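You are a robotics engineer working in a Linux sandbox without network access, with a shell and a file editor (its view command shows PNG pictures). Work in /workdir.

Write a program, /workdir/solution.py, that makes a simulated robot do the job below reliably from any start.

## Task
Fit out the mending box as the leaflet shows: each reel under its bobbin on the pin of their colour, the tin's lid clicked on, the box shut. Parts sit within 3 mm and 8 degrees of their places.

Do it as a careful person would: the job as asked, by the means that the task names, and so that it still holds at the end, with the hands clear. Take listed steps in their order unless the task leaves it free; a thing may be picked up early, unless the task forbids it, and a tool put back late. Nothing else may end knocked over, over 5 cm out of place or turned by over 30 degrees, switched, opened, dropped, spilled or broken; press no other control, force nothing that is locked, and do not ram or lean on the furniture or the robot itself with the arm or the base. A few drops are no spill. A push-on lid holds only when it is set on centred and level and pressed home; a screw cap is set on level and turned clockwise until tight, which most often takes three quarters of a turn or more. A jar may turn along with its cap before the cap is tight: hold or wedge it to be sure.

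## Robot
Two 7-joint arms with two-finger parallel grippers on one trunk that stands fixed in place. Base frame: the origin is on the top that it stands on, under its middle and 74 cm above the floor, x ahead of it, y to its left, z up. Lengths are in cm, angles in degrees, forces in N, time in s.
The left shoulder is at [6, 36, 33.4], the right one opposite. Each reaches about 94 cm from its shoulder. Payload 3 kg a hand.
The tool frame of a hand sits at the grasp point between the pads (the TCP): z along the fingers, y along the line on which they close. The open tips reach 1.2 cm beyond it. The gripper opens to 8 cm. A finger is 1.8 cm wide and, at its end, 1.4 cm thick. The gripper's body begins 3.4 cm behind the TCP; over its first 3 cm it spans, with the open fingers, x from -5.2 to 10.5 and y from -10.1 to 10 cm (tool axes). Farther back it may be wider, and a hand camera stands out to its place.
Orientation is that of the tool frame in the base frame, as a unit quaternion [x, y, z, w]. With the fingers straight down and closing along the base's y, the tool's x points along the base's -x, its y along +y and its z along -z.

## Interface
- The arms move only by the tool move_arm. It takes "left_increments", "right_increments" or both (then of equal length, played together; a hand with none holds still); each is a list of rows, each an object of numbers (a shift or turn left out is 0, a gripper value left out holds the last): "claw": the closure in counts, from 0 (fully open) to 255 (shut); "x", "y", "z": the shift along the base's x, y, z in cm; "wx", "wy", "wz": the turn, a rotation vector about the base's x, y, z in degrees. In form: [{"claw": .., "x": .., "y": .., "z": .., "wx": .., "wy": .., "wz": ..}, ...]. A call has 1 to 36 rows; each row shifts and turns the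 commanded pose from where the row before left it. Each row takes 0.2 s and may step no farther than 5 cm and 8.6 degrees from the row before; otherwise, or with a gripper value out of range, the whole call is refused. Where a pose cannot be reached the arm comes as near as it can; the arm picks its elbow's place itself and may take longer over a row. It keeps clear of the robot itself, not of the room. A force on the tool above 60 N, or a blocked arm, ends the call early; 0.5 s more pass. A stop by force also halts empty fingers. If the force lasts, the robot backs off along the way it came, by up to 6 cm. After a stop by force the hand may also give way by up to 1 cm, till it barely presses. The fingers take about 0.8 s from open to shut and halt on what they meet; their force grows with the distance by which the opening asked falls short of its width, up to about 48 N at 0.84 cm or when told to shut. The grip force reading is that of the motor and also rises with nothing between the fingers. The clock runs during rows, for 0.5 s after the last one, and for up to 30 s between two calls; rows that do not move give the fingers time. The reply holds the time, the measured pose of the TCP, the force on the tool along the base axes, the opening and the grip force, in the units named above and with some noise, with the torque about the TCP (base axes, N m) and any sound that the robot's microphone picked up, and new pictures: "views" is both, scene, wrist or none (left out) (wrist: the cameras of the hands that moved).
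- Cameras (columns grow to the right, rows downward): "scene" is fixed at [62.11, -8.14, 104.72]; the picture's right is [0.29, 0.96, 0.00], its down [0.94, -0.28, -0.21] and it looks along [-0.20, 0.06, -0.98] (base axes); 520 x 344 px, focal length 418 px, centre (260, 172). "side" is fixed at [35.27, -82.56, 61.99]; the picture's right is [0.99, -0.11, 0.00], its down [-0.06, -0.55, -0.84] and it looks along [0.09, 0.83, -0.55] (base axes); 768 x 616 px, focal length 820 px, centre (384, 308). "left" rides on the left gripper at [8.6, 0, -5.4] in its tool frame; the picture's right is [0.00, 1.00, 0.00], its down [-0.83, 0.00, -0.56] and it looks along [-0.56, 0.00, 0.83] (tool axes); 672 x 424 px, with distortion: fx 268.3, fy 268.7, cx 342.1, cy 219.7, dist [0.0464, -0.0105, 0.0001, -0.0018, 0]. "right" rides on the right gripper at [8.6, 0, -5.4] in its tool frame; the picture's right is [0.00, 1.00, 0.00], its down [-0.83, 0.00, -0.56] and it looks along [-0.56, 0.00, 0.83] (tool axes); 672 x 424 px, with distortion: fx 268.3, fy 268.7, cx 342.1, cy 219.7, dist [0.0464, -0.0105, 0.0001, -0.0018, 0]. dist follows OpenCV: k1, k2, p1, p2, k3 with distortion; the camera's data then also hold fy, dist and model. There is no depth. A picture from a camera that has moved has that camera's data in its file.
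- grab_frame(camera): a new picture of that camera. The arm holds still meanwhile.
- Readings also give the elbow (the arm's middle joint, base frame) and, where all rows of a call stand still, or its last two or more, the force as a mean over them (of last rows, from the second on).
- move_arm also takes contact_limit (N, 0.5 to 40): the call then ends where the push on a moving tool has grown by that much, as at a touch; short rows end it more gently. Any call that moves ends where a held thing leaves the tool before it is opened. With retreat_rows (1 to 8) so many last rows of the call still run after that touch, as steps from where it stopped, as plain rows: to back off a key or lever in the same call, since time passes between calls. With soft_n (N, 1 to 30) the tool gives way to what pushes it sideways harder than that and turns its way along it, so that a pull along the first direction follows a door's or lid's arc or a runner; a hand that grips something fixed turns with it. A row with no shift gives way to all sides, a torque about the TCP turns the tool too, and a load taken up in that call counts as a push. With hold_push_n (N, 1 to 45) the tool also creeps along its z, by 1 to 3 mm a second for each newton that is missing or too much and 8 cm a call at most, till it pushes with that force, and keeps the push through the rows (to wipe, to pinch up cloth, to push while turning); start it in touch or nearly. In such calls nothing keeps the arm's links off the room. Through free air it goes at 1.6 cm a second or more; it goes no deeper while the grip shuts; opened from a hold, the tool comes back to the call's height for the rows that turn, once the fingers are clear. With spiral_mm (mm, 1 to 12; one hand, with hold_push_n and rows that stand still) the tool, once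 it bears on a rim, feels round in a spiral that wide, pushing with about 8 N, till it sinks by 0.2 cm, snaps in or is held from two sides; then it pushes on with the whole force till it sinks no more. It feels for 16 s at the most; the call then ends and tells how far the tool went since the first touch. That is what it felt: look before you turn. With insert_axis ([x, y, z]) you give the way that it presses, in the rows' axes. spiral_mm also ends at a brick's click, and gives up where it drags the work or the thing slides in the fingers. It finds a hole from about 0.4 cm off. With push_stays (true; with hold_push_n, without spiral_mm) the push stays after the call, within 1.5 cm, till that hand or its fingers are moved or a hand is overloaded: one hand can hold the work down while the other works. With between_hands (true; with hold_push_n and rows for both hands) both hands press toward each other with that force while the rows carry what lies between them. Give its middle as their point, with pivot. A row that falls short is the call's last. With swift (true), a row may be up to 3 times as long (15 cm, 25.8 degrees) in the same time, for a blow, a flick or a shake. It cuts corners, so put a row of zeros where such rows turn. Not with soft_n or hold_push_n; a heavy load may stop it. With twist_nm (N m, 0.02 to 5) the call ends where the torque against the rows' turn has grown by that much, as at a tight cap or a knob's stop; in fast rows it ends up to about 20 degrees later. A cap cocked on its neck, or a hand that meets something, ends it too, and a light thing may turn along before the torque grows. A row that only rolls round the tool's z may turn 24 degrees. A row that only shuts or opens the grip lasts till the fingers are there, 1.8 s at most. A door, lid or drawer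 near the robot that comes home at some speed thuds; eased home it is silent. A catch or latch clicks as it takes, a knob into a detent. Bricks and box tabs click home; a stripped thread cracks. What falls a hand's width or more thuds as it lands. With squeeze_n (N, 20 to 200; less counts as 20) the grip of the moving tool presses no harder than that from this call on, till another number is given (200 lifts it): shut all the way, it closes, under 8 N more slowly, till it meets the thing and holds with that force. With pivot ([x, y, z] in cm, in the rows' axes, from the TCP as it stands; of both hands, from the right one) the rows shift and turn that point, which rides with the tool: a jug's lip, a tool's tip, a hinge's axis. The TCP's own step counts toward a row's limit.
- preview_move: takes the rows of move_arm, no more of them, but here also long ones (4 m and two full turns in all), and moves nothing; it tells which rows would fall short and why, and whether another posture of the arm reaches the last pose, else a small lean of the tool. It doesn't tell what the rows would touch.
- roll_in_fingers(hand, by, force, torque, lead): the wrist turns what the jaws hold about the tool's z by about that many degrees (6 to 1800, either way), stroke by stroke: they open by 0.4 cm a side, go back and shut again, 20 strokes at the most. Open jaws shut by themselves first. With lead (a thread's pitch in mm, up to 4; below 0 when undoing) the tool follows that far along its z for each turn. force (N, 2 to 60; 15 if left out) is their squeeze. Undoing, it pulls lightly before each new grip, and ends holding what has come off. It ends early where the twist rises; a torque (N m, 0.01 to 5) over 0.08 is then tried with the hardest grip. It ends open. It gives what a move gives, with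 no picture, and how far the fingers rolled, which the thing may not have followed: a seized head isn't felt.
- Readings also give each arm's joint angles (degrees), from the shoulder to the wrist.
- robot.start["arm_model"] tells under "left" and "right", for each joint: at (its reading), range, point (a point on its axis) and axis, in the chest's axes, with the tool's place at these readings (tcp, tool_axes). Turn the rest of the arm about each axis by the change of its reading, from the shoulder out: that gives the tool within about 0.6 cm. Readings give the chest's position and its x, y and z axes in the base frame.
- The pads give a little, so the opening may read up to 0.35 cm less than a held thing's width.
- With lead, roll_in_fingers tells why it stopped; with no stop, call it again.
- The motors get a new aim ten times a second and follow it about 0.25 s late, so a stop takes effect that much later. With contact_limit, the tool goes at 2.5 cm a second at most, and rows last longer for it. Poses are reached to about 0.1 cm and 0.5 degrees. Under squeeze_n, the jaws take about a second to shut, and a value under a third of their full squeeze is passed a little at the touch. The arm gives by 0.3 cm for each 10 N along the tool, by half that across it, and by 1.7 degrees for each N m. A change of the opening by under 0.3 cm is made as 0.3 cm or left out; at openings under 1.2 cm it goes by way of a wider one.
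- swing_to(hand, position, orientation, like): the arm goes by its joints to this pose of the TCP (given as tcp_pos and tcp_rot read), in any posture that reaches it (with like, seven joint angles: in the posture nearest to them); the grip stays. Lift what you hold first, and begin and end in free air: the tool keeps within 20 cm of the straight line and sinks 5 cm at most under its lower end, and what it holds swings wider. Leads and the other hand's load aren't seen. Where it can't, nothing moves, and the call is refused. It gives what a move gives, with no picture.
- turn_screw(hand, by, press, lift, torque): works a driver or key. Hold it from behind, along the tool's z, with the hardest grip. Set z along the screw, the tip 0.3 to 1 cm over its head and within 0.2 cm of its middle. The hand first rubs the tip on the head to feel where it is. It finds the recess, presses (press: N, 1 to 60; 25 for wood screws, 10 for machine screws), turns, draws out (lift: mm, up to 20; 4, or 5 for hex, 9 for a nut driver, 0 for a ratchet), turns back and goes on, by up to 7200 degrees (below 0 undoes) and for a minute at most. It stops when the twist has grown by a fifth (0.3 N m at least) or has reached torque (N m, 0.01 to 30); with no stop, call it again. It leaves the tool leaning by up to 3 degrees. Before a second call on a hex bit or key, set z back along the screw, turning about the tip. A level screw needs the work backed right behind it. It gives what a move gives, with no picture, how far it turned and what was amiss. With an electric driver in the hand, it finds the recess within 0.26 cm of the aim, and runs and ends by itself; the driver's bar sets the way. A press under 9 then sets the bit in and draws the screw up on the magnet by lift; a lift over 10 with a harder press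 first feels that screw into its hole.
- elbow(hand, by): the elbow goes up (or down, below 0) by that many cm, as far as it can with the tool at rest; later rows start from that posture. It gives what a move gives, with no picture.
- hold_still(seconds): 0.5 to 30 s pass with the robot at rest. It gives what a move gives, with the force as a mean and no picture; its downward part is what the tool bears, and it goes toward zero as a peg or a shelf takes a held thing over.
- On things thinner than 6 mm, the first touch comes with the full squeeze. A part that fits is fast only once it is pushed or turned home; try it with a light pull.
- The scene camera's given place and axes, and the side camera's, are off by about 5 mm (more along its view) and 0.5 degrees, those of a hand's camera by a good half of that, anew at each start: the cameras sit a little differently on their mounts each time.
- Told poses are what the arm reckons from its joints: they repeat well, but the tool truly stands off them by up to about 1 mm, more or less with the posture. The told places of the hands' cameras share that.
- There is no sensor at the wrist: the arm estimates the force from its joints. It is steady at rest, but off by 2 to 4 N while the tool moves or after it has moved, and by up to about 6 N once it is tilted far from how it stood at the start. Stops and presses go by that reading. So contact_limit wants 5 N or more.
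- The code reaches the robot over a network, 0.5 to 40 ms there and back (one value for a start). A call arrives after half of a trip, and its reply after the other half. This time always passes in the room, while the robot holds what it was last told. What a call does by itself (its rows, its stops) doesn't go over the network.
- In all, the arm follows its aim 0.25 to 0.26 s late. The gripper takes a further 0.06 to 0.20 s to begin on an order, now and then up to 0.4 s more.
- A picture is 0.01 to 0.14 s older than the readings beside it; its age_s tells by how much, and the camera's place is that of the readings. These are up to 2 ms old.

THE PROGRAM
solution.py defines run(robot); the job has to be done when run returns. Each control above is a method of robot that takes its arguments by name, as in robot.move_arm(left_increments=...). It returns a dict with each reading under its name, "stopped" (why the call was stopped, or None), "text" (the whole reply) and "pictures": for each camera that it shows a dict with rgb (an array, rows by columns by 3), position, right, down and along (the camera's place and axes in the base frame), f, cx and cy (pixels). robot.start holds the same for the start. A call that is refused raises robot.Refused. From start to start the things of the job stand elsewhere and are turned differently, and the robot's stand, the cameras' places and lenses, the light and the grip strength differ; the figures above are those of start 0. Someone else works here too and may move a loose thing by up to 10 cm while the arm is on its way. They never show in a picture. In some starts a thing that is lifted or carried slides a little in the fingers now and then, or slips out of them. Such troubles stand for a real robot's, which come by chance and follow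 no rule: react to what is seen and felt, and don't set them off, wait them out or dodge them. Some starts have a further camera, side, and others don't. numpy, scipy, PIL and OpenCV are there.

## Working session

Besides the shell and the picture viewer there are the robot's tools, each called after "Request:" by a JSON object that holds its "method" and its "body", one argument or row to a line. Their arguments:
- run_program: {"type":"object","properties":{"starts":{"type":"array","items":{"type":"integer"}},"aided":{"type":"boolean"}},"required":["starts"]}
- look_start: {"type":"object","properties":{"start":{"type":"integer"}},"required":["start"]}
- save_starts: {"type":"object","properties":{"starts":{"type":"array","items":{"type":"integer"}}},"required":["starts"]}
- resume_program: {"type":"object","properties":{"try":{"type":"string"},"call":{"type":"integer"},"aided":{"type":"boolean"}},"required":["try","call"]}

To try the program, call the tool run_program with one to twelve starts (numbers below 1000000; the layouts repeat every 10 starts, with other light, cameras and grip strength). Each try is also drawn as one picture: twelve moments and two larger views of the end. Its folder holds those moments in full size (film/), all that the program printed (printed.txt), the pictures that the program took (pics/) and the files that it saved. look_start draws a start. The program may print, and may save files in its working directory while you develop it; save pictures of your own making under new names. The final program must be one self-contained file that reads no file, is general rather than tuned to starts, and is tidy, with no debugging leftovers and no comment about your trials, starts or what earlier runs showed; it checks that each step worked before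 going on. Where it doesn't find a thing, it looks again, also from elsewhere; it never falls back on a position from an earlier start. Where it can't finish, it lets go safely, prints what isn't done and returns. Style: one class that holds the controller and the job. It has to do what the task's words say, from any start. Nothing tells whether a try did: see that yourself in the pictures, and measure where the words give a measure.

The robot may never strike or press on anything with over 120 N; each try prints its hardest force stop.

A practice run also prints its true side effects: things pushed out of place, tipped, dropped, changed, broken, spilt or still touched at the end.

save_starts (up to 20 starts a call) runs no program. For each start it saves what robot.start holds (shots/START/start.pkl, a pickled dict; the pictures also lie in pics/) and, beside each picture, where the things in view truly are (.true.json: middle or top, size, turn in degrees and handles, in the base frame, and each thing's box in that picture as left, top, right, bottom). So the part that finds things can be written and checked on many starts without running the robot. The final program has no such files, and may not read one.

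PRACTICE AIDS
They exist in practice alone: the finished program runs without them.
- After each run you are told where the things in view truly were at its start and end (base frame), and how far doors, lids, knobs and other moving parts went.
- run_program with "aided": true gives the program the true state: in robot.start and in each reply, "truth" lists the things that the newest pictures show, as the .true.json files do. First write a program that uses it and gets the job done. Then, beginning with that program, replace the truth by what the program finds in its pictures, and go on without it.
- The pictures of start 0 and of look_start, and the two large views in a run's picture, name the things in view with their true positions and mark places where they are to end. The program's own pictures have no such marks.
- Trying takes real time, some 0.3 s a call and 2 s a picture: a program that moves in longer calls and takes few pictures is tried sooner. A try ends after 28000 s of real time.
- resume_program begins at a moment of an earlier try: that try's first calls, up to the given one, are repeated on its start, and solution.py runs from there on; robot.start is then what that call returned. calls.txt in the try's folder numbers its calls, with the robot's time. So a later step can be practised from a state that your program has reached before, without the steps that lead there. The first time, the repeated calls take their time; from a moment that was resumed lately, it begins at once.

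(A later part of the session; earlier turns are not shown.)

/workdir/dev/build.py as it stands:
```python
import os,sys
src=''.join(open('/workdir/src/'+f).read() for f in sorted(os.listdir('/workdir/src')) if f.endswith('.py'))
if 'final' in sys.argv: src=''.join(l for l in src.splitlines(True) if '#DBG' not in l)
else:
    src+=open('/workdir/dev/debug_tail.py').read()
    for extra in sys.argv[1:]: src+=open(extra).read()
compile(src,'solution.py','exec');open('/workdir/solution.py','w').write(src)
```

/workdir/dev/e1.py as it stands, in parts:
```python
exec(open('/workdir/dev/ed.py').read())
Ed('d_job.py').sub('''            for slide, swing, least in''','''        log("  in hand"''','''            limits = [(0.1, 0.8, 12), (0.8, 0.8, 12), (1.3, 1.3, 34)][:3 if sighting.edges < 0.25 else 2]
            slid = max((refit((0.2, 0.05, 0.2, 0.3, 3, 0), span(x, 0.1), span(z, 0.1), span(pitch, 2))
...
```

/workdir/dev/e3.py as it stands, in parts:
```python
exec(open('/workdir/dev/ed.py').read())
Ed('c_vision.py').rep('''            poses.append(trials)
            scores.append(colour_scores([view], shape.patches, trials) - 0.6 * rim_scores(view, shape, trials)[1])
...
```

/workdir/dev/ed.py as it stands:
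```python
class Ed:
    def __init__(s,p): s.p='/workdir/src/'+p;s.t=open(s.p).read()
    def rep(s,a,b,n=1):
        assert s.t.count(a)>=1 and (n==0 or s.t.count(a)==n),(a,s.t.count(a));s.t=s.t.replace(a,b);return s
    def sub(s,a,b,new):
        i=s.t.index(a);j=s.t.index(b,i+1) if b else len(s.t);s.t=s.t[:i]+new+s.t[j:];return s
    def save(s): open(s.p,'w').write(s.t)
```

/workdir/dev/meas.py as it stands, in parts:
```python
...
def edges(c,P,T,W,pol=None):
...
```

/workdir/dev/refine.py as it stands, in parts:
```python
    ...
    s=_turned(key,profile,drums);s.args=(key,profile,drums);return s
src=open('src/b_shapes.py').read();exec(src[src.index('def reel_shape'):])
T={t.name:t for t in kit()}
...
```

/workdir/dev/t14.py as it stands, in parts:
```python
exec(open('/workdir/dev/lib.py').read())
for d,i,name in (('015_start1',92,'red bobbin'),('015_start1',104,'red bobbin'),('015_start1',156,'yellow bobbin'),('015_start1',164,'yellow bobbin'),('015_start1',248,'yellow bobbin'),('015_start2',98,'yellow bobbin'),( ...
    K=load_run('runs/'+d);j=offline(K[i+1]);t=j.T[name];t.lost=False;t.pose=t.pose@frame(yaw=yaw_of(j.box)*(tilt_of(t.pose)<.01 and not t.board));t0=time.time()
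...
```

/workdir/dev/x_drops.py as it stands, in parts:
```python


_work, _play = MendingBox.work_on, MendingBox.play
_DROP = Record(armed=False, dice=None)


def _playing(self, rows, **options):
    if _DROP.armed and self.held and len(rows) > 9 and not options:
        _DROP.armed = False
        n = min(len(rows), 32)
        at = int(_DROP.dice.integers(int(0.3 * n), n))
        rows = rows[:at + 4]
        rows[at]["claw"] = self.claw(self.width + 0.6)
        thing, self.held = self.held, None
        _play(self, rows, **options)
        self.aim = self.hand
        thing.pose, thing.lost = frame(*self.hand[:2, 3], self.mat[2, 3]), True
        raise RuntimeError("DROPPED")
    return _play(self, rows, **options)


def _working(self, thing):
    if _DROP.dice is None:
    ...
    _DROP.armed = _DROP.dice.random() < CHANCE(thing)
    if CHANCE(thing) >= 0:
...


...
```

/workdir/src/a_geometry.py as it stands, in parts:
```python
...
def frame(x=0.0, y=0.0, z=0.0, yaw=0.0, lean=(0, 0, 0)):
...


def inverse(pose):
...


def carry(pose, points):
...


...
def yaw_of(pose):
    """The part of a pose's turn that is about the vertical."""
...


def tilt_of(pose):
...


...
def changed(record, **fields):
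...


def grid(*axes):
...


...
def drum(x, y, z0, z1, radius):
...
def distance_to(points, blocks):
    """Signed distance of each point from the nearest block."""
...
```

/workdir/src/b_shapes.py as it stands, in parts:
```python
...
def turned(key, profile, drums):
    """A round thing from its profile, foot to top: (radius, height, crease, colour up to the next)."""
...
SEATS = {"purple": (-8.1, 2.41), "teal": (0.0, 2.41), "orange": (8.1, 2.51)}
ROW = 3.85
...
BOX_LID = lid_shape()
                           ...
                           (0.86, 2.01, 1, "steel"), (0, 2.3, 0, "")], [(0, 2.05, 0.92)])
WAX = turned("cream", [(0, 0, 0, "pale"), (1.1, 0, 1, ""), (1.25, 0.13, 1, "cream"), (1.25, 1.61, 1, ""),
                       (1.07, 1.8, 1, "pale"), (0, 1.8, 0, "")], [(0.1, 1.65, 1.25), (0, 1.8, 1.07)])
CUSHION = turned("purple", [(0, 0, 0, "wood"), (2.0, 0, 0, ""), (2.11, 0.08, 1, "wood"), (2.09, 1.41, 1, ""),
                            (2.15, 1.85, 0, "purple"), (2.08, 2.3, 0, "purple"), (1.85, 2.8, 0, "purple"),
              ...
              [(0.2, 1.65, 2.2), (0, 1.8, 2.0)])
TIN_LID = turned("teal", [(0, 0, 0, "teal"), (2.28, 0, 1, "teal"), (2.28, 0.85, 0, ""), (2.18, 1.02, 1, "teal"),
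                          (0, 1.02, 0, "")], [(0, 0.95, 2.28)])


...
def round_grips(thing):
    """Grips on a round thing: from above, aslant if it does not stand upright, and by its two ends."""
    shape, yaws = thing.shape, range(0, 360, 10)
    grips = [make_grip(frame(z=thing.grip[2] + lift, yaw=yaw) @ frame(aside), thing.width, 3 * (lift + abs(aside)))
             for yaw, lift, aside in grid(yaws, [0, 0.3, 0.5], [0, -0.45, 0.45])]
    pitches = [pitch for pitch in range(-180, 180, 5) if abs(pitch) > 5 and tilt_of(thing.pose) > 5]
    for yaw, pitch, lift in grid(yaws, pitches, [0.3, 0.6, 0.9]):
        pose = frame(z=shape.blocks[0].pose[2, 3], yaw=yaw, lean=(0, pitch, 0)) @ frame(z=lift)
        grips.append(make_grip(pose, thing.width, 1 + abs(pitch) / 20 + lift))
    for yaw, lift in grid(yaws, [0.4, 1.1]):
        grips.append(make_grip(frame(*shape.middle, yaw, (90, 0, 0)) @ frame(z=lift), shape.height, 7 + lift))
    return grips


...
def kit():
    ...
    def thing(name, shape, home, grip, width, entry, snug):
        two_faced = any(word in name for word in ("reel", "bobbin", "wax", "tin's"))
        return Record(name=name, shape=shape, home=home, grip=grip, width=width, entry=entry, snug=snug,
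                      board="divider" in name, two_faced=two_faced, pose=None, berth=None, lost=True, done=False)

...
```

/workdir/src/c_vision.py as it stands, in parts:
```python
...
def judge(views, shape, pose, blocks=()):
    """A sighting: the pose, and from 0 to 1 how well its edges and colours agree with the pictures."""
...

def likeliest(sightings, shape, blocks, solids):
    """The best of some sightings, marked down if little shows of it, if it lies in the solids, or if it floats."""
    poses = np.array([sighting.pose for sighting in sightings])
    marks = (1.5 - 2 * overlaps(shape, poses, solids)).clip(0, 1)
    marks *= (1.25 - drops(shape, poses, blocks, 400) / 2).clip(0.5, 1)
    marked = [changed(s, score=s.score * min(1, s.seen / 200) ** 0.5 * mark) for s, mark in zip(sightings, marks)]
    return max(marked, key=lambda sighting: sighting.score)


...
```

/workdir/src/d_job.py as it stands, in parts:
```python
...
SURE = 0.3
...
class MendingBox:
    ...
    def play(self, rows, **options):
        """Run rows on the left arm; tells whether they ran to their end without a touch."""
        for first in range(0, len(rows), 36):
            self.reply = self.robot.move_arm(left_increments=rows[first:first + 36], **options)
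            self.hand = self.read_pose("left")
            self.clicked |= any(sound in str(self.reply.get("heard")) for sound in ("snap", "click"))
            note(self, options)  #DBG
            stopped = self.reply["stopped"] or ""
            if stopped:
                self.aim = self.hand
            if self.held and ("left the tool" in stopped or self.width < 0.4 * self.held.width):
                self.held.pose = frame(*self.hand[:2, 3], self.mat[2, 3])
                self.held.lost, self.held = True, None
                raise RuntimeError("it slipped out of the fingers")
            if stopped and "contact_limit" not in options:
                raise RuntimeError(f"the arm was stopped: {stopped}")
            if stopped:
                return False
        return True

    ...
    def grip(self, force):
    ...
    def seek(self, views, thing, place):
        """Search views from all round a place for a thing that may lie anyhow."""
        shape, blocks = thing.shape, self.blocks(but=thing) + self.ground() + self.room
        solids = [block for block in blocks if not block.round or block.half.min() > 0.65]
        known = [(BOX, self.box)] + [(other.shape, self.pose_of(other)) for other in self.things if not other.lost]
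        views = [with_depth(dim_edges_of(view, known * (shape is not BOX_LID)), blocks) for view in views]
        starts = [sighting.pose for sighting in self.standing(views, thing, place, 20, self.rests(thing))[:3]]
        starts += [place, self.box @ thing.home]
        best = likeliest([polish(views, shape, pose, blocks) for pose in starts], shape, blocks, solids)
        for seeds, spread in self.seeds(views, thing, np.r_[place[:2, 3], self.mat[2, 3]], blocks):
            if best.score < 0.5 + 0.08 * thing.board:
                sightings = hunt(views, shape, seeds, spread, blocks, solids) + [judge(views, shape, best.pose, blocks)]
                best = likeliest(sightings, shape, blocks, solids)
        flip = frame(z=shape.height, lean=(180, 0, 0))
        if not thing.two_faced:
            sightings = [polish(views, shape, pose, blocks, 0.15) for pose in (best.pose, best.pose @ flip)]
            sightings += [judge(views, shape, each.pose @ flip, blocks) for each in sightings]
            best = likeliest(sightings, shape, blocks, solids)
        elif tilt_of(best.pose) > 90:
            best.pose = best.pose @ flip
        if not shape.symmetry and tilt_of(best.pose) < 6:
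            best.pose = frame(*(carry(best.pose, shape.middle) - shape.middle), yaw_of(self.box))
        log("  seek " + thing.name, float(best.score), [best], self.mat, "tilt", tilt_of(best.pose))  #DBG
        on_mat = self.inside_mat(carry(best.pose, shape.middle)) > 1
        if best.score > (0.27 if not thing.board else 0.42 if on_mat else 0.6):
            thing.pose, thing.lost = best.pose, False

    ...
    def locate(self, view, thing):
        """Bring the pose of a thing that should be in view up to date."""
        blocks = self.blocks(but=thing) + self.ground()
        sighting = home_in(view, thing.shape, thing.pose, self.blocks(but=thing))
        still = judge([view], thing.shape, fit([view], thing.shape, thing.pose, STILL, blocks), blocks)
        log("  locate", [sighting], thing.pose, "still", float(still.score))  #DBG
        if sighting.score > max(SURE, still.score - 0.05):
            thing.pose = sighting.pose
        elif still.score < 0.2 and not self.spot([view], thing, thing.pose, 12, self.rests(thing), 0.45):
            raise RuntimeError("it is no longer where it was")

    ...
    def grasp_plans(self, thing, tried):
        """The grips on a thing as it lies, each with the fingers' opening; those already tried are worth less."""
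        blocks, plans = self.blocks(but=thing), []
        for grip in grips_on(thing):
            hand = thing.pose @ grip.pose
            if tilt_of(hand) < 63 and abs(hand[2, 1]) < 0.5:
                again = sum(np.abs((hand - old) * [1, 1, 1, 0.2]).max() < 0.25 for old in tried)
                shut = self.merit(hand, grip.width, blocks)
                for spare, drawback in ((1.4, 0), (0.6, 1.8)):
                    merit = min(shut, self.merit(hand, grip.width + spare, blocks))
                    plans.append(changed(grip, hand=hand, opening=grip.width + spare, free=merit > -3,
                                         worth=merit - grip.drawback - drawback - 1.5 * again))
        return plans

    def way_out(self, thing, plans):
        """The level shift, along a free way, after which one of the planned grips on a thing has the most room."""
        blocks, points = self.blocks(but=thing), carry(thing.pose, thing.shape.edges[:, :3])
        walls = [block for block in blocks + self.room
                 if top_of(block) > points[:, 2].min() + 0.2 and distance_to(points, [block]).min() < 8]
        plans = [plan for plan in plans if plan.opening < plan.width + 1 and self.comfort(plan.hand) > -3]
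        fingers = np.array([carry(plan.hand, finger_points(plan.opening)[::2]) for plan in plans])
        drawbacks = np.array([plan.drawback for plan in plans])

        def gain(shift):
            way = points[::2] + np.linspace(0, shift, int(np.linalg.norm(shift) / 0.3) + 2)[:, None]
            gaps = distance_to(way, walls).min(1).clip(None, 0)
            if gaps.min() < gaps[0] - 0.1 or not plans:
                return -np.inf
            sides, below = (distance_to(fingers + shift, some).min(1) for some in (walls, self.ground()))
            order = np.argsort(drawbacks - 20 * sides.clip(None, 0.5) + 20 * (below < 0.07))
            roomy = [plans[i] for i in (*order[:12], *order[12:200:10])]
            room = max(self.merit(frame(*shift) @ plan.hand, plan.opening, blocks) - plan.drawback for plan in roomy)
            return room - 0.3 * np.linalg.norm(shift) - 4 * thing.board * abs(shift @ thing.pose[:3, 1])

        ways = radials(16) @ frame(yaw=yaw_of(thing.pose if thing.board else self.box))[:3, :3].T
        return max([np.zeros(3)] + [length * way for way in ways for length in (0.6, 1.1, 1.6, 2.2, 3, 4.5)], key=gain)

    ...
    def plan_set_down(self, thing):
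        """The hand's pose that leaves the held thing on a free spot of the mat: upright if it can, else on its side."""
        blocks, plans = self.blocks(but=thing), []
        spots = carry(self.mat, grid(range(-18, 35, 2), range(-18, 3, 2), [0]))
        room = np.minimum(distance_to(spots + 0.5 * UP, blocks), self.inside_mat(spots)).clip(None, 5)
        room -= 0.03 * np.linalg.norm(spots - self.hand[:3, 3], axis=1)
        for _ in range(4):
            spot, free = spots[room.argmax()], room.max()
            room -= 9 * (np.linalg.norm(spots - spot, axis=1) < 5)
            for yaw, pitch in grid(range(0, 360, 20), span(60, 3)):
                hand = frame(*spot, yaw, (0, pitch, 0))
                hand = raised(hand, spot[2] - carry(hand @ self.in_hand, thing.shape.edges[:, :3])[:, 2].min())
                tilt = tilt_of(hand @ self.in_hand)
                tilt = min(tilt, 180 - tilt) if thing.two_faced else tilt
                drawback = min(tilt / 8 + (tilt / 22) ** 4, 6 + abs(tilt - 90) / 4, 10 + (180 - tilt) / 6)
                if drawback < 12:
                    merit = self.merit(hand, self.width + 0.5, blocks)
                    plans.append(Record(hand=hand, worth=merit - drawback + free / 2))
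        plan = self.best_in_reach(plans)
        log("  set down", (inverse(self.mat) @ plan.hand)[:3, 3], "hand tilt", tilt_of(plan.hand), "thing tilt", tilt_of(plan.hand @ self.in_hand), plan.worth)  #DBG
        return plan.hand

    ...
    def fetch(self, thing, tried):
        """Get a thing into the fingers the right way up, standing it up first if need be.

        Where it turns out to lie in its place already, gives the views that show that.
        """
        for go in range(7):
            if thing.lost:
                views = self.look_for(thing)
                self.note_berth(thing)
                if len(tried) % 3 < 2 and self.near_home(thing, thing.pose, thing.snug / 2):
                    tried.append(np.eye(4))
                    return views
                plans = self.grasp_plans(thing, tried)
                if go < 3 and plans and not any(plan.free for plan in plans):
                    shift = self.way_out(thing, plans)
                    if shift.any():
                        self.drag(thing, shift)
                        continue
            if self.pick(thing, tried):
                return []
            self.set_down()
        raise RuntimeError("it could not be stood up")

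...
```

View /workdir/dev/a.png

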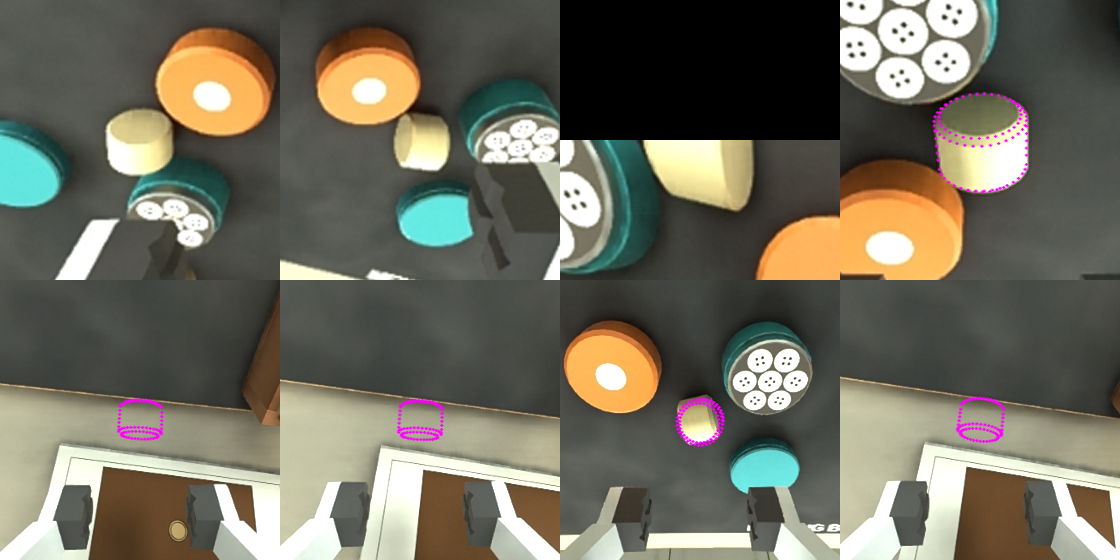

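```bash
cd /workdir && cat > /tmp/e.py <<'EOF'
exec(open('/workdir/dev/ed.py').read())
e=Ed('b_shapes.py')
e.rep('''WAX = turned("cream", [(0, 0, 0, "pale"), (1.1, 0, 1, ""), (1.25, 0.13, 1, "cream"), (1.25, 1.61, 1, ""),
                       (1.07, 1.8, 1, "pale"), (0, 1.8, 0, "")], [(0.1, 1.65, 1.25), (0, 1.8, 1.07)])
''','''WAX = turned("cream", [(0, 0, 0, "cream pale"), (1.1, 0, 1, ""), (1.25, 0.13, 1, "cream pale"), (1.25, 1.61, 1, ""),
                       (1.07, 1.8, 1, "cream pale"), (0, 1.8, 0, "")], [(0.1, 1.65, 1.25), (0, 1.8, 1.07)])
''')
e.rep('''TIN_LID = turned("teal", [(0, 0, 0, "teal"), (2.28, 0, 1, "teal"), (2.28, 0.85, 0, ""), (2.18, 1.02, 1, "teal"),
                          (0, 1.02, 0, "")], [(0, 0.95, 2.28)])
''','''TIN_LID = turned("teal", [(0, 0, 0, "teal"), (1.98, 0, 1, ""), (2.28, 0, 1, "teal"), (2.28, 0.85, 0, ""),
                          (2.18, 1.02, 1, "teal"), (0, 1.02, 0, "")], [(0, 0.95, 2.28)])
''')
e.rep('''for word in ("reel", "bobbin", "wax", "tin's"))''','''for word in ("reel", "bobbin", "wax"))''')
e.rep('''shape, yaws = thing.shape, range(0, 360, 10)''','''shape, yaws = thing.shape, range(0, 360, 9)''')
e.rep('''grid(yaws, pitches, [0.3, 0.6, 0.9])''','''grid(yaws, pitches, [0.3, 0.65, 1.0])''')
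e.rep('''grid(yaws, [0.4, 1.1])''','''grid(yaws, [0.4, 1.1, shape.half[0] + 0.2])''')
e.save()
e=Ed('c_vision.py')
e.rep('''def likeliest(sightings, shape, blocks, solids):
    """The best of some sightings, marked down if little shows of it, if it lies in the solids, or if it floats."""
''','''def likeliest(sightings, shape, blocks, solids, detail=0.0):
    """The best of some sightings, marked down if little shows of it, if it lies in the solids, or if it floats.

    `detail` is how much it counts that a sighting accounts for more edges than another.
    """
''')
e.rep('''    return max(marked, key=lambda sighting: sighting.score)
''','''    return max(marked, key=lambda sighting: sighting.score * sighting.seen ** detail)
''')
e.save()
e=Ed('d_job.py')
e.rep('''            if self.held and ("left the tool" in stopped or self.width < 0.4 * self.held.width):
''','''            empty = self.held and self.width < 0.4 * min(self.held.width, self.held.shape.height)
            if empty or self.held and "left the tool" in stopped:
''')
e.rep('''            sightings += [judge(views, shape, each.pose @ flip, blocks) for each in sightings]
            best = likeliest(sightings, shape, blocks, solids)
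''','''            sightings += [judge(views, shape, each.pose @ flip, blocks) for each in sightings]
            best = likeliest(sightings, shape, blocks, solids, detail=0.5)
''')
e.rep('''        if not shape.symmetry and tilt_of(best.pose) < 6:
            best.pose = frame(*(carry(best.pose, shape.middle) - shape.middle), yaw_of(self.box))
''','''        if not shape.symmetry and not 6 < tilt_of(best.pose) < 174:
            upright = frame(*(carry(best.pose, shape.middle) - shape.middle), yaw_of(self.box))
            best.pose = upright if tilt_of(best.pose) < 90 else upright @ flip
''')
e.rep('''        if best.score > (0.27 if not thing.board else 0.42 if on_mat else 0.6):
''','''        if best.score > (0.27 if on_mat else 0.45) + 0.15 * thing.board:
''')
e.rep('''        if sighting.score > max(SURE, still.score - 0.05):
''','''        if sighting.score > max(SURE * (sighting.edges < 0.6), still.score - 0.05, 0.1):
''')
e.rep('''                for spare, drawback in ((1.4, 0), (0.6, 1.8)):
                    merit = min(shut, self.merit(hand, grip.width + spare, blocks))
                    plans.append(changed(grip, hand=hand, opening=grip.width + spare, free=merit > -3,
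                                         worth=merit - grip.drawback - drawback - 1.5 * again))
''','''                for spare in (1.4, 0.6):
                    merit = min(shut, self.merit(hand, grip.width + spare, blocks))
                    free = merit > -3
                    worth = merit - grip.drawback - 1.8 * (spare < 1 or not free) - 1.5 * again
                    plans.append(changed(grip, hand=hand, opening=grip.width + spare, free=free, worth=worth))
''')
e.rep('''            room = max(self.merit(frame(*shift) @ plan.hand, plan.opening, blocks) - plan.drawback for plan in roomy)
''','''            room = max(min(self.merit(frame(*shift) @ plan.hand, width, blocks) for width in (plan.opening, plan.width))
                       - plan.drawback for plan in roomy)
''')
e.rep('''                if go < 3 and plans and not any(plan.free for plan in plans):
''','''                if go < 3 and plans and not any(plan.free for plan in plans) and not self.in_a_ring(thing):
''')
e.rep('''    def way_out(self, thing, plans):
''','''    def in_a_ring(self, thing):
        """Whether a thing sits down in one of the box's rings, so that it cannot be drawn along."""
        points = carry(inverse(self.box) @ thing.pose, thing.shape.edges[:, :3])
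        return distance_to(points, [drum(x, -ROW, -1, 0.2, radius) for x, radius in SEATS.values()]).min() < 0

    def way_out(self, thing, plans):
''')
e.save()
EOF
python3 /tmp/e.py; sed -i "s/^for d,i,name in (/for d,i,name in (('020_start707',270,\"tin's lid\"),('020_start707',297,\"tin's lid\"),('020_start709',196,'tape measure'),('020_start709',201,'tape measure'),/" dev/t14.py; (timeout 560 python3 dev/t8.py runs/020_start701:173,203 runs/020_start704 runs/020_start707:260,270,283 runs/020_start708:118,127,140,154 runs/020_start709:196,201 runs/020_start705 | cut -c1-190)
```

```text
020_start701 v173 4s was 0.65 tin's lid 0.70 e0.70 c1.00 n367 [ 14.49 -12.97   1.05] yaw -7 tilt 180.00 err None
020_start701 v203 4s was 0.72 tin's lid 0.74 e0.74 c1.00 n506 [ 12.07 -13.98   1.05] yaw -24 tilt 180.00 err None
020_start704 v44 28s was 0.46 yellow reel 0.46 e0.46 c1.00 n501 [2.41 0.48 2.1 ] yaw -165 tilt 85.27 err (0.11, 95)
020_start704 v49 16s was 0.50 yellow reel 0.50 e0.51 c0.99 n400 [0.93 0.43 2.09] yaw 2 tilt 86.00 err (0.07, 94)
020_start704 v57 2s was 0.56 yellow reel 0.56 e0.56 c1.00 n620 [ 11.12 -15.28   1.28] yaw -25 tilt 89.60 err (0.11, 90)
020_start704 v65 4s was 0.64 yellow reel 0.64 e0.64 c1.00 n631 [ 11.93 -13.94   0.07] yaw -0 tilt 0.00 err (0.07, 180)
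020_start704 v97 23s was 0.43 red bobbin 0.43 e0.44 c0.99 n354 [-9.66  4.08  4.1 ] yaw -0 tilt 0.00 err (0.07, 0)
020_start704 v115 24s was 0.40 green bobbin 0.40 e0.45 c0.90 n392 [9.25 1.61 0.54] yaw -0 tilt 0.00 err (0.07, 180)
020_start704 v120 23s was 0.39 green bobbin 0.39 e0.46 c0.84 n405 [7.99 1.58 0.54] yaw -0 tilt 0.00 err (0.03, 180)
020_start704 v138 3s was 0.65 blue bobbin 0.65 e0.67 c0.97 n510 [23.3   1.73  0.03] yaw -0 tilt 0.00 err (0.06, 0)
020_start704 v192 15s was 0.50 tin's lid 0.50 e0.51 c0.97 n316 [10.03 -7.12  3.72] yaw 149 tilt 49.06 err None
020_start704 v200 4s was 0.68 tin's lid 0.68 e0.68 c1.00 n380 [ 12.4  -13.76   0.09] yaw 0 tilt 0.00 err None
020_start707 v260 25s was 0.31 tin's lid 0.30 e0.43 c0.69 n349 [ 0.28 -5.19  2.78] yaw 2 tilt 91.27 err None
020_start707 v270 25s was 0.38 tin's lid 0.34 e0.46 c0.75 n294 [-0.69 -5.17  2.78] yaw 8 tilt 93.70 err None
020_start707 v283 25s was 0.41 tin's lid 0.40 e0.46 c0.86 n305 [-0.68 -5.31  2.81] yaw 13 tilt 89.00 err None
020_start708 v118 13s was 0.45 wax cake 0.56 e0.56 c1.00 n301 [22.15 -8.97  1.37] yaw 110 tilt 89.92 err (0.17, 90)
020_start708 v127 3s was 0.35 wax cake 0.57 e0.57 c1.00 n349 [22.17 -9.03  1.34] yaw 108 tilt 89.93 err (0.14, 90)
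020_start708 v140 13s was 0.38 wax cake 0.52 e0.52 c0.99 n266 [23.95 -8.61  1.37] yaw 102 tilt 89.53 err (0.16, 90)
020_start708 v154 24s was 0.32 wax cake 0.53 e0.53 c1.00 n264 [24.07 -9.15  1.37] yaw 109 tilt 89.54 err (0.16, 90)
020_start709 v196 14s was 0.62 tape measure 0.62 e0.62 c1.00 n470 [ 6.01 -2.58  2.82] yaw -29 tilt 180.00 err (0.01, 180)
020_start709 v201 14s was 0.61 tape measure 0.61 e0.62 c0.98 n428 [ 7.71 -4.02  2.33] yaw -90 tilt 180.00 err (0.04, 180)
020_start705 v37 15s was 0.50 red reel 0.50 e0.50 c1.00 n399 [2.85 0.78 1.99] yaw -156 tilt 84.60 err (0.06, 96)
020_start705 v42 2s was 0.54 red reel 0.54 e0.54 c0.99 n468 [2.09 0.77 2.13] yaw -169 tilt 88.49 err (0.07, 91)
020_start705 v47 2s was 0.58 red reel 0.58 e0.58 c1.00 n384 [0.4  0.65 1.66] yaw -178 tilt 80.22 err (0.07, 100)
020_start705 v55 4s was 0.66 red reel 0.66 e0.66 c1.00 n566 [ 12.05 -14.02  -0.  ] yaw 0 tilt 0.00 err (0.06, 180)
020_start705 v108 3s was 0.65 green bobbin 0.65 e0.68 c0.95 n452 [17.86  0.61 -0.1 ] yaw 0 tilt 0.00 err (0.11, 0)
020_start705 v154 14s was 0.67 button tin 0.67 e0.67 c1.00 n318 [15.44 -4.59  2.93] yaw 70 tilt 139.67 err (0.14, 140)
020_start705 v162 25s was 0.48 button tin 0.48 e0.48 c1.00 n608 [18.28  2.82  2.07] yaw 13 tilt 90.38 err (0.08, 90)
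020_start705 v170 5s was 0.59 button tin 0.59 e0.59 c0.99 n781 [30.15  2.17 -0.06] yaw 0 tilt 0.00 err (0.1, 0)
```

```bash
cd /workdir && (timeout 570 python3 dev/t14.py | cut -c1-170)
```

```text
020_start707 270 [ 0.57 -6.28  2.18] 90 2160 worth -16.5 db 3.9 tilt 47 open 5.2 [-0.07  0.45  0.93] 45 False 12.5
   shift [0.55 0.24 0.  ] worth -16.2 db 4.5 tilt 27 [0.08 0.26 0.6 ] False 27.2
020_start707 297 [ 1.15 -6.22  2.29] 89 2160 worth -6.6 db 9.5 tilt 9 open 2.4 [ 0.39 -2.45  0.51] 90 True 12.1
020_start709 196 [ 6.41 -2.54  2.31] 180 6000 worth -17.5 db 10.0 tilt 20 open 5.8 [ 0.16  0.3  -0.01] 160 False 28.0
   shift [ 1.5  -1.61  0.  ] worth -10.7 db 10.8 tilt 5 [ 0.03 -0.08 -0.07] True 68.1
020_start709 201 [ 8.19 -3.89  1.83] 180 6000 worth -19.6 db 10.8 tilt 5 open 5.0 [-0.08 -0.04 -0.07] 175 False 25.7
   shift [-2.81 -1.04  0.  ] worth -10.7 db 10.5 tilt 10 [-0.12 -0.12 -0.06] True 92.8
015_start1 92 [ 7.89  2.24 -0.05] 0 720 worth -11.7 db 1.4 tilt 0 open 3.5 [-0.   -0.45  1.35] 0 False 2.9
   shift [ 0.  -0.6  0. ] worth 0.2 db 1.5 tilt 0 [0.   0.   1.85] True 9.1
015_start1 104 [ 7.9   0.87 -0.07] 0 720 worth -0.7 db 2.8 tilt 0 open 3.5 [0.   0.45 1.85] 0 True 3.1
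015_start1 156 [-0.46  1.53 -0.06] 0 720 worth -1.4 db 1.5 tilt 0 open 2.7 [0.   0.   1.85] 0 True 3.2
015_start1 164 [-2.51  2.15 -0.03] 0 720 worth -10.2 db 0.0 tilt 0 open 3.5 [0.   0.   1.35] 0 False 3.3
   shift [ 2.02 -0.87  0.  ] worth -1.3 db 1.5 tilt 0 [0.   0.   1.85] True 10.2
015_start1 248 [-2.82  2.16 -0.04] 0 720 worth -10.2 db 0.0 tilt 0 open 3.5 [0.   0.   1.35] 0 False 3.2
   shift [ 2.2  -0.03  0.  ] worth -1.5 db 1.5 tilt 0 [0.   0.   1.85] True 10.1
015_start2 98 [ 2.55  1.31 -0.03] 0 720 worth -9.8 db 1.5 tilt 0 open 3.5 [0.   0.   1.85] 0 False 3.1
   shift [-2.2 -0.   0. ] worth -1.1 db 1.5 tilt 0 [0.   0.   1.85] True 8.2
015_start2 116 [7.92 1.71 0.01] 0 720 worth -0.7 db 2.2 tilt 0 open 3.5 [-0.   -0.45  1.65] 0 True 2.8
015_start4 93 [-0.83  5.38 -0.06] 0 720 worth -12.2 db 0.0 tilt 0 open 2.7 [0.   0.   1.35] 0 False 3.1
   shift [0.43 0.42 0.  ] worth -1.8 db 1.5 tilt 0 [0.   0.   1.85] True 10.4
015_start5 128 [8.02 1.64 0.03] 0 720 worth 0.6 db 0.9 tilt 0 open 3.5 [0.   0.   1.65] 0 True 2.9
015_start6 37 [8.91 5.4  0.04] 0 720 worth -0.8 db 0.0 tilt 0 open 3.1 [0. 0. 3.] 0 True 2.7
015_start6 155 [-0.55 -5.16  2.11] 87 2160 worth -7.2 db 9.3 tilt 3 open 4.7 [0.   2.35 1.65] 90 True 11.7
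012_start27 16 [-0.02 -9.18 -0.46] 1 80 worth -11.9 db 0.0 tilt 1 open 1.8 [0.  0.  2.6] 0 False 0.4
   shift [ 4.5 -0.   0. ] worth 1.6 db 2.6 tilt 1 [10.65 -0.    2.6 ] True 6.3
012_start27 20 [-0.04 -9.17 -0.21] 91 1020 worth -22.5 db 4.0 tilt 4 open 4.4 [0.   1.02 1.55] 87 False 3.9
   shift [4.5  0.02 0.  ] worth -0.7 db 5.1 tilt 1 [10.65  1.1   1.5 ] True 14.7
011_start6 27 [ 0.07 -5.49  0.79] 92 1020 worth -13.0 db 3.8 tilt 2 open 3.6 [-0.  -1.1  1.5] 90 False 3.6
   shift [-0.02  1.1   0.  ] worth -1.1 db 4.8 tilt 5 [ 3.55 -1.02  1.55] True 8.6
012_start28 22 [  2.39 -10.54   2.42] 79 900 worth 0.2 db 3.1 tilt 24 open 4.4 [ 6.15 -0.5   1.5 ] 90 True 3.2
012_start28 45 [ 10.91 -17.58   0.61] 107 800 worth -3.6 db 6.0 tilt 1 open 3.6 [ 3.18 -0.61  1.3 ] 108 True 2.5
012_start28 52 [ 10.99 -16.84   2.53] 180 80 worth 2.7 db 2.0 tilt 0 open 1.8 [ 1.7 -0.   0.4] 180 True 0.3
```

```bash
cd /workdir && cat dev/t19.py; tail -5 dev/t19.out | cut -c1-300
```

```text
exec(open('/workdir/dev/lib.py').read())
from multiprocessing import Pool
cv2.setNumThreads(1)
S=surveys()
if sys.argv[1:]: S={int(s):S[int(s)] for s in sys.argv[1:]}
def one(s):
    ks=S[s][0];j=offline(ks[0]);j.feet=[];V=iter([kview(k) for k in ks]);j.look=lambda:next(V);j.travel=lambda*a,**k:None
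    for t in j.things:t.lost=True
    LOGGED.clear();t0=time.time();j.survey();bad=[]
    for t in j.things:
        opts=[LAYOUT[n] for n in LAYOUT if n==t.name or 'short' in n and 'short' in t.name]
        if t.lost or min(np.linalg.norm((inverse(j.mat)@t.pose)[:2,3]-o[:2]) for o in opts)>.35: bad.append((t.name,None if t.lost else (inverse(j.mat)@t.pose)[:2,3]))
    V=[kview(k) for k in ks]
    sc={t.name:judge(V,t.shape,t.pose,j.blocks(but=t)) for t in j.things if not t.lost}
    return s,bad,{n:(x.edges,x.colours) for n,x in sc.items()},time.time()-t0,list(LOGGED)
with Pool(2) as p: R=p.map(one,list(S),1)
for s,bad,sc,t,L in R:
    if bad or len(R)<4: print(s,bad);print('\n'.join(l[:170] for l in L if 'divider' in l or any(b[0] in l for b in bad)))
for n in LAYOUT:
    v=np.array([(*r[2][n],r[0]) for r in R if n in r[2]]);print('%-22s e %.2f (%d) %.2f  c %.2f (%d) %.2f'%(n,v[:,0].min(),v[v[:,0].argmin(),2],np.median(v[:,0]),v[:,1].min(),v[v[:,1].argmin(),2],np.median(v[:,1])))
print(len(R),np.mean([r[3] for r in R]))
m=sorted((float(l.split()[3][1:])*float(l.split()[4][1:])-max(eval(l[l.rindex('['):])+[0]),r[0]) for r in R for l in r[4] if 'spot long' in l);print([(round(a,2),b) for a,b in m[:8]])
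yellow bobbin          e 0.63 (11) 0.70  c 0.95 (35) 0.98
green bobbin           e 0.44 (26) 0.60  c 0.81 (26) 0.97
blue bobbin            e 0.60 (36) 0.67  c 0.92 (35) 0.96
41 29.19602455743929
[(0.08, 26), (0.16, 34), (0.18, 37), (0.18, 10), (0.18, 23), (0.18, 24), (0.19, 25), (0.2, 12)]
```

```bash
cd /workdir && cat > /tmp/e.py <<'EOF'
exec(open('/workdir/dev/ed.py').read())
e=Ed('b_shapes.py')
e.rep('''grid(yaws, [0.4, 1.1, shape.half[0] + 0.2])''','''grid(yaws, [0.4, 1.1, shape.half[0] + 0.1, shape.half[0] + 0.5])''')
e.save()
e=Ed('d_job.py')
e.rep('''            if gaps.min() < gaps[0] - 0.1 or not plans:
''','''            if gaps.min() < gaps[0] - 0.1 or gaps[2:].min(initial=0) < -0.17 or not plans:
''')
e.rep('''        room -= 0.03 * np.linalg.norm(spots - self.hand[:3, 3], axis=1)
''','''        room -= 0.03 * np.linalg.norm(spots - self.hand[:3, 3], axis=1)
        tipping = np.degrees(np.arctan2(thing.shape.half[0], thing.shape.half[2]))
''')
e.rep('''                drawback = min(tilt / 8 + (tilt / 22) ** 4, 6 + abs(tilt - 90) / 4, 10 + (180 - tilt) / 6)
''','''                lean = tilt / tipping
                drawback = min(4.4 * lean + 6.4 * lean ** 4, 6 + abs(tilt - 90) / 4, 10 + (180 - tilt) / 6)
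''')
e.save()
EOF
python3 /tmp/e.py; cat > dev/x_discs.py <<'EOF'
CHANCE = lambda thing: 0 if thing.board or "reel" in thing.name or "bobbin" in thing.name else 0.9 if thing.shape is TIN_LID else 0.3 if thing.shape is BOX_LID else 0.5
EOF
python3 dev/build.py dev/x_drops.py dev/x_discs.py; nohup python3 dev/t19.py > dev/t19.out 2>&1 &
```

```text
(no output)
```

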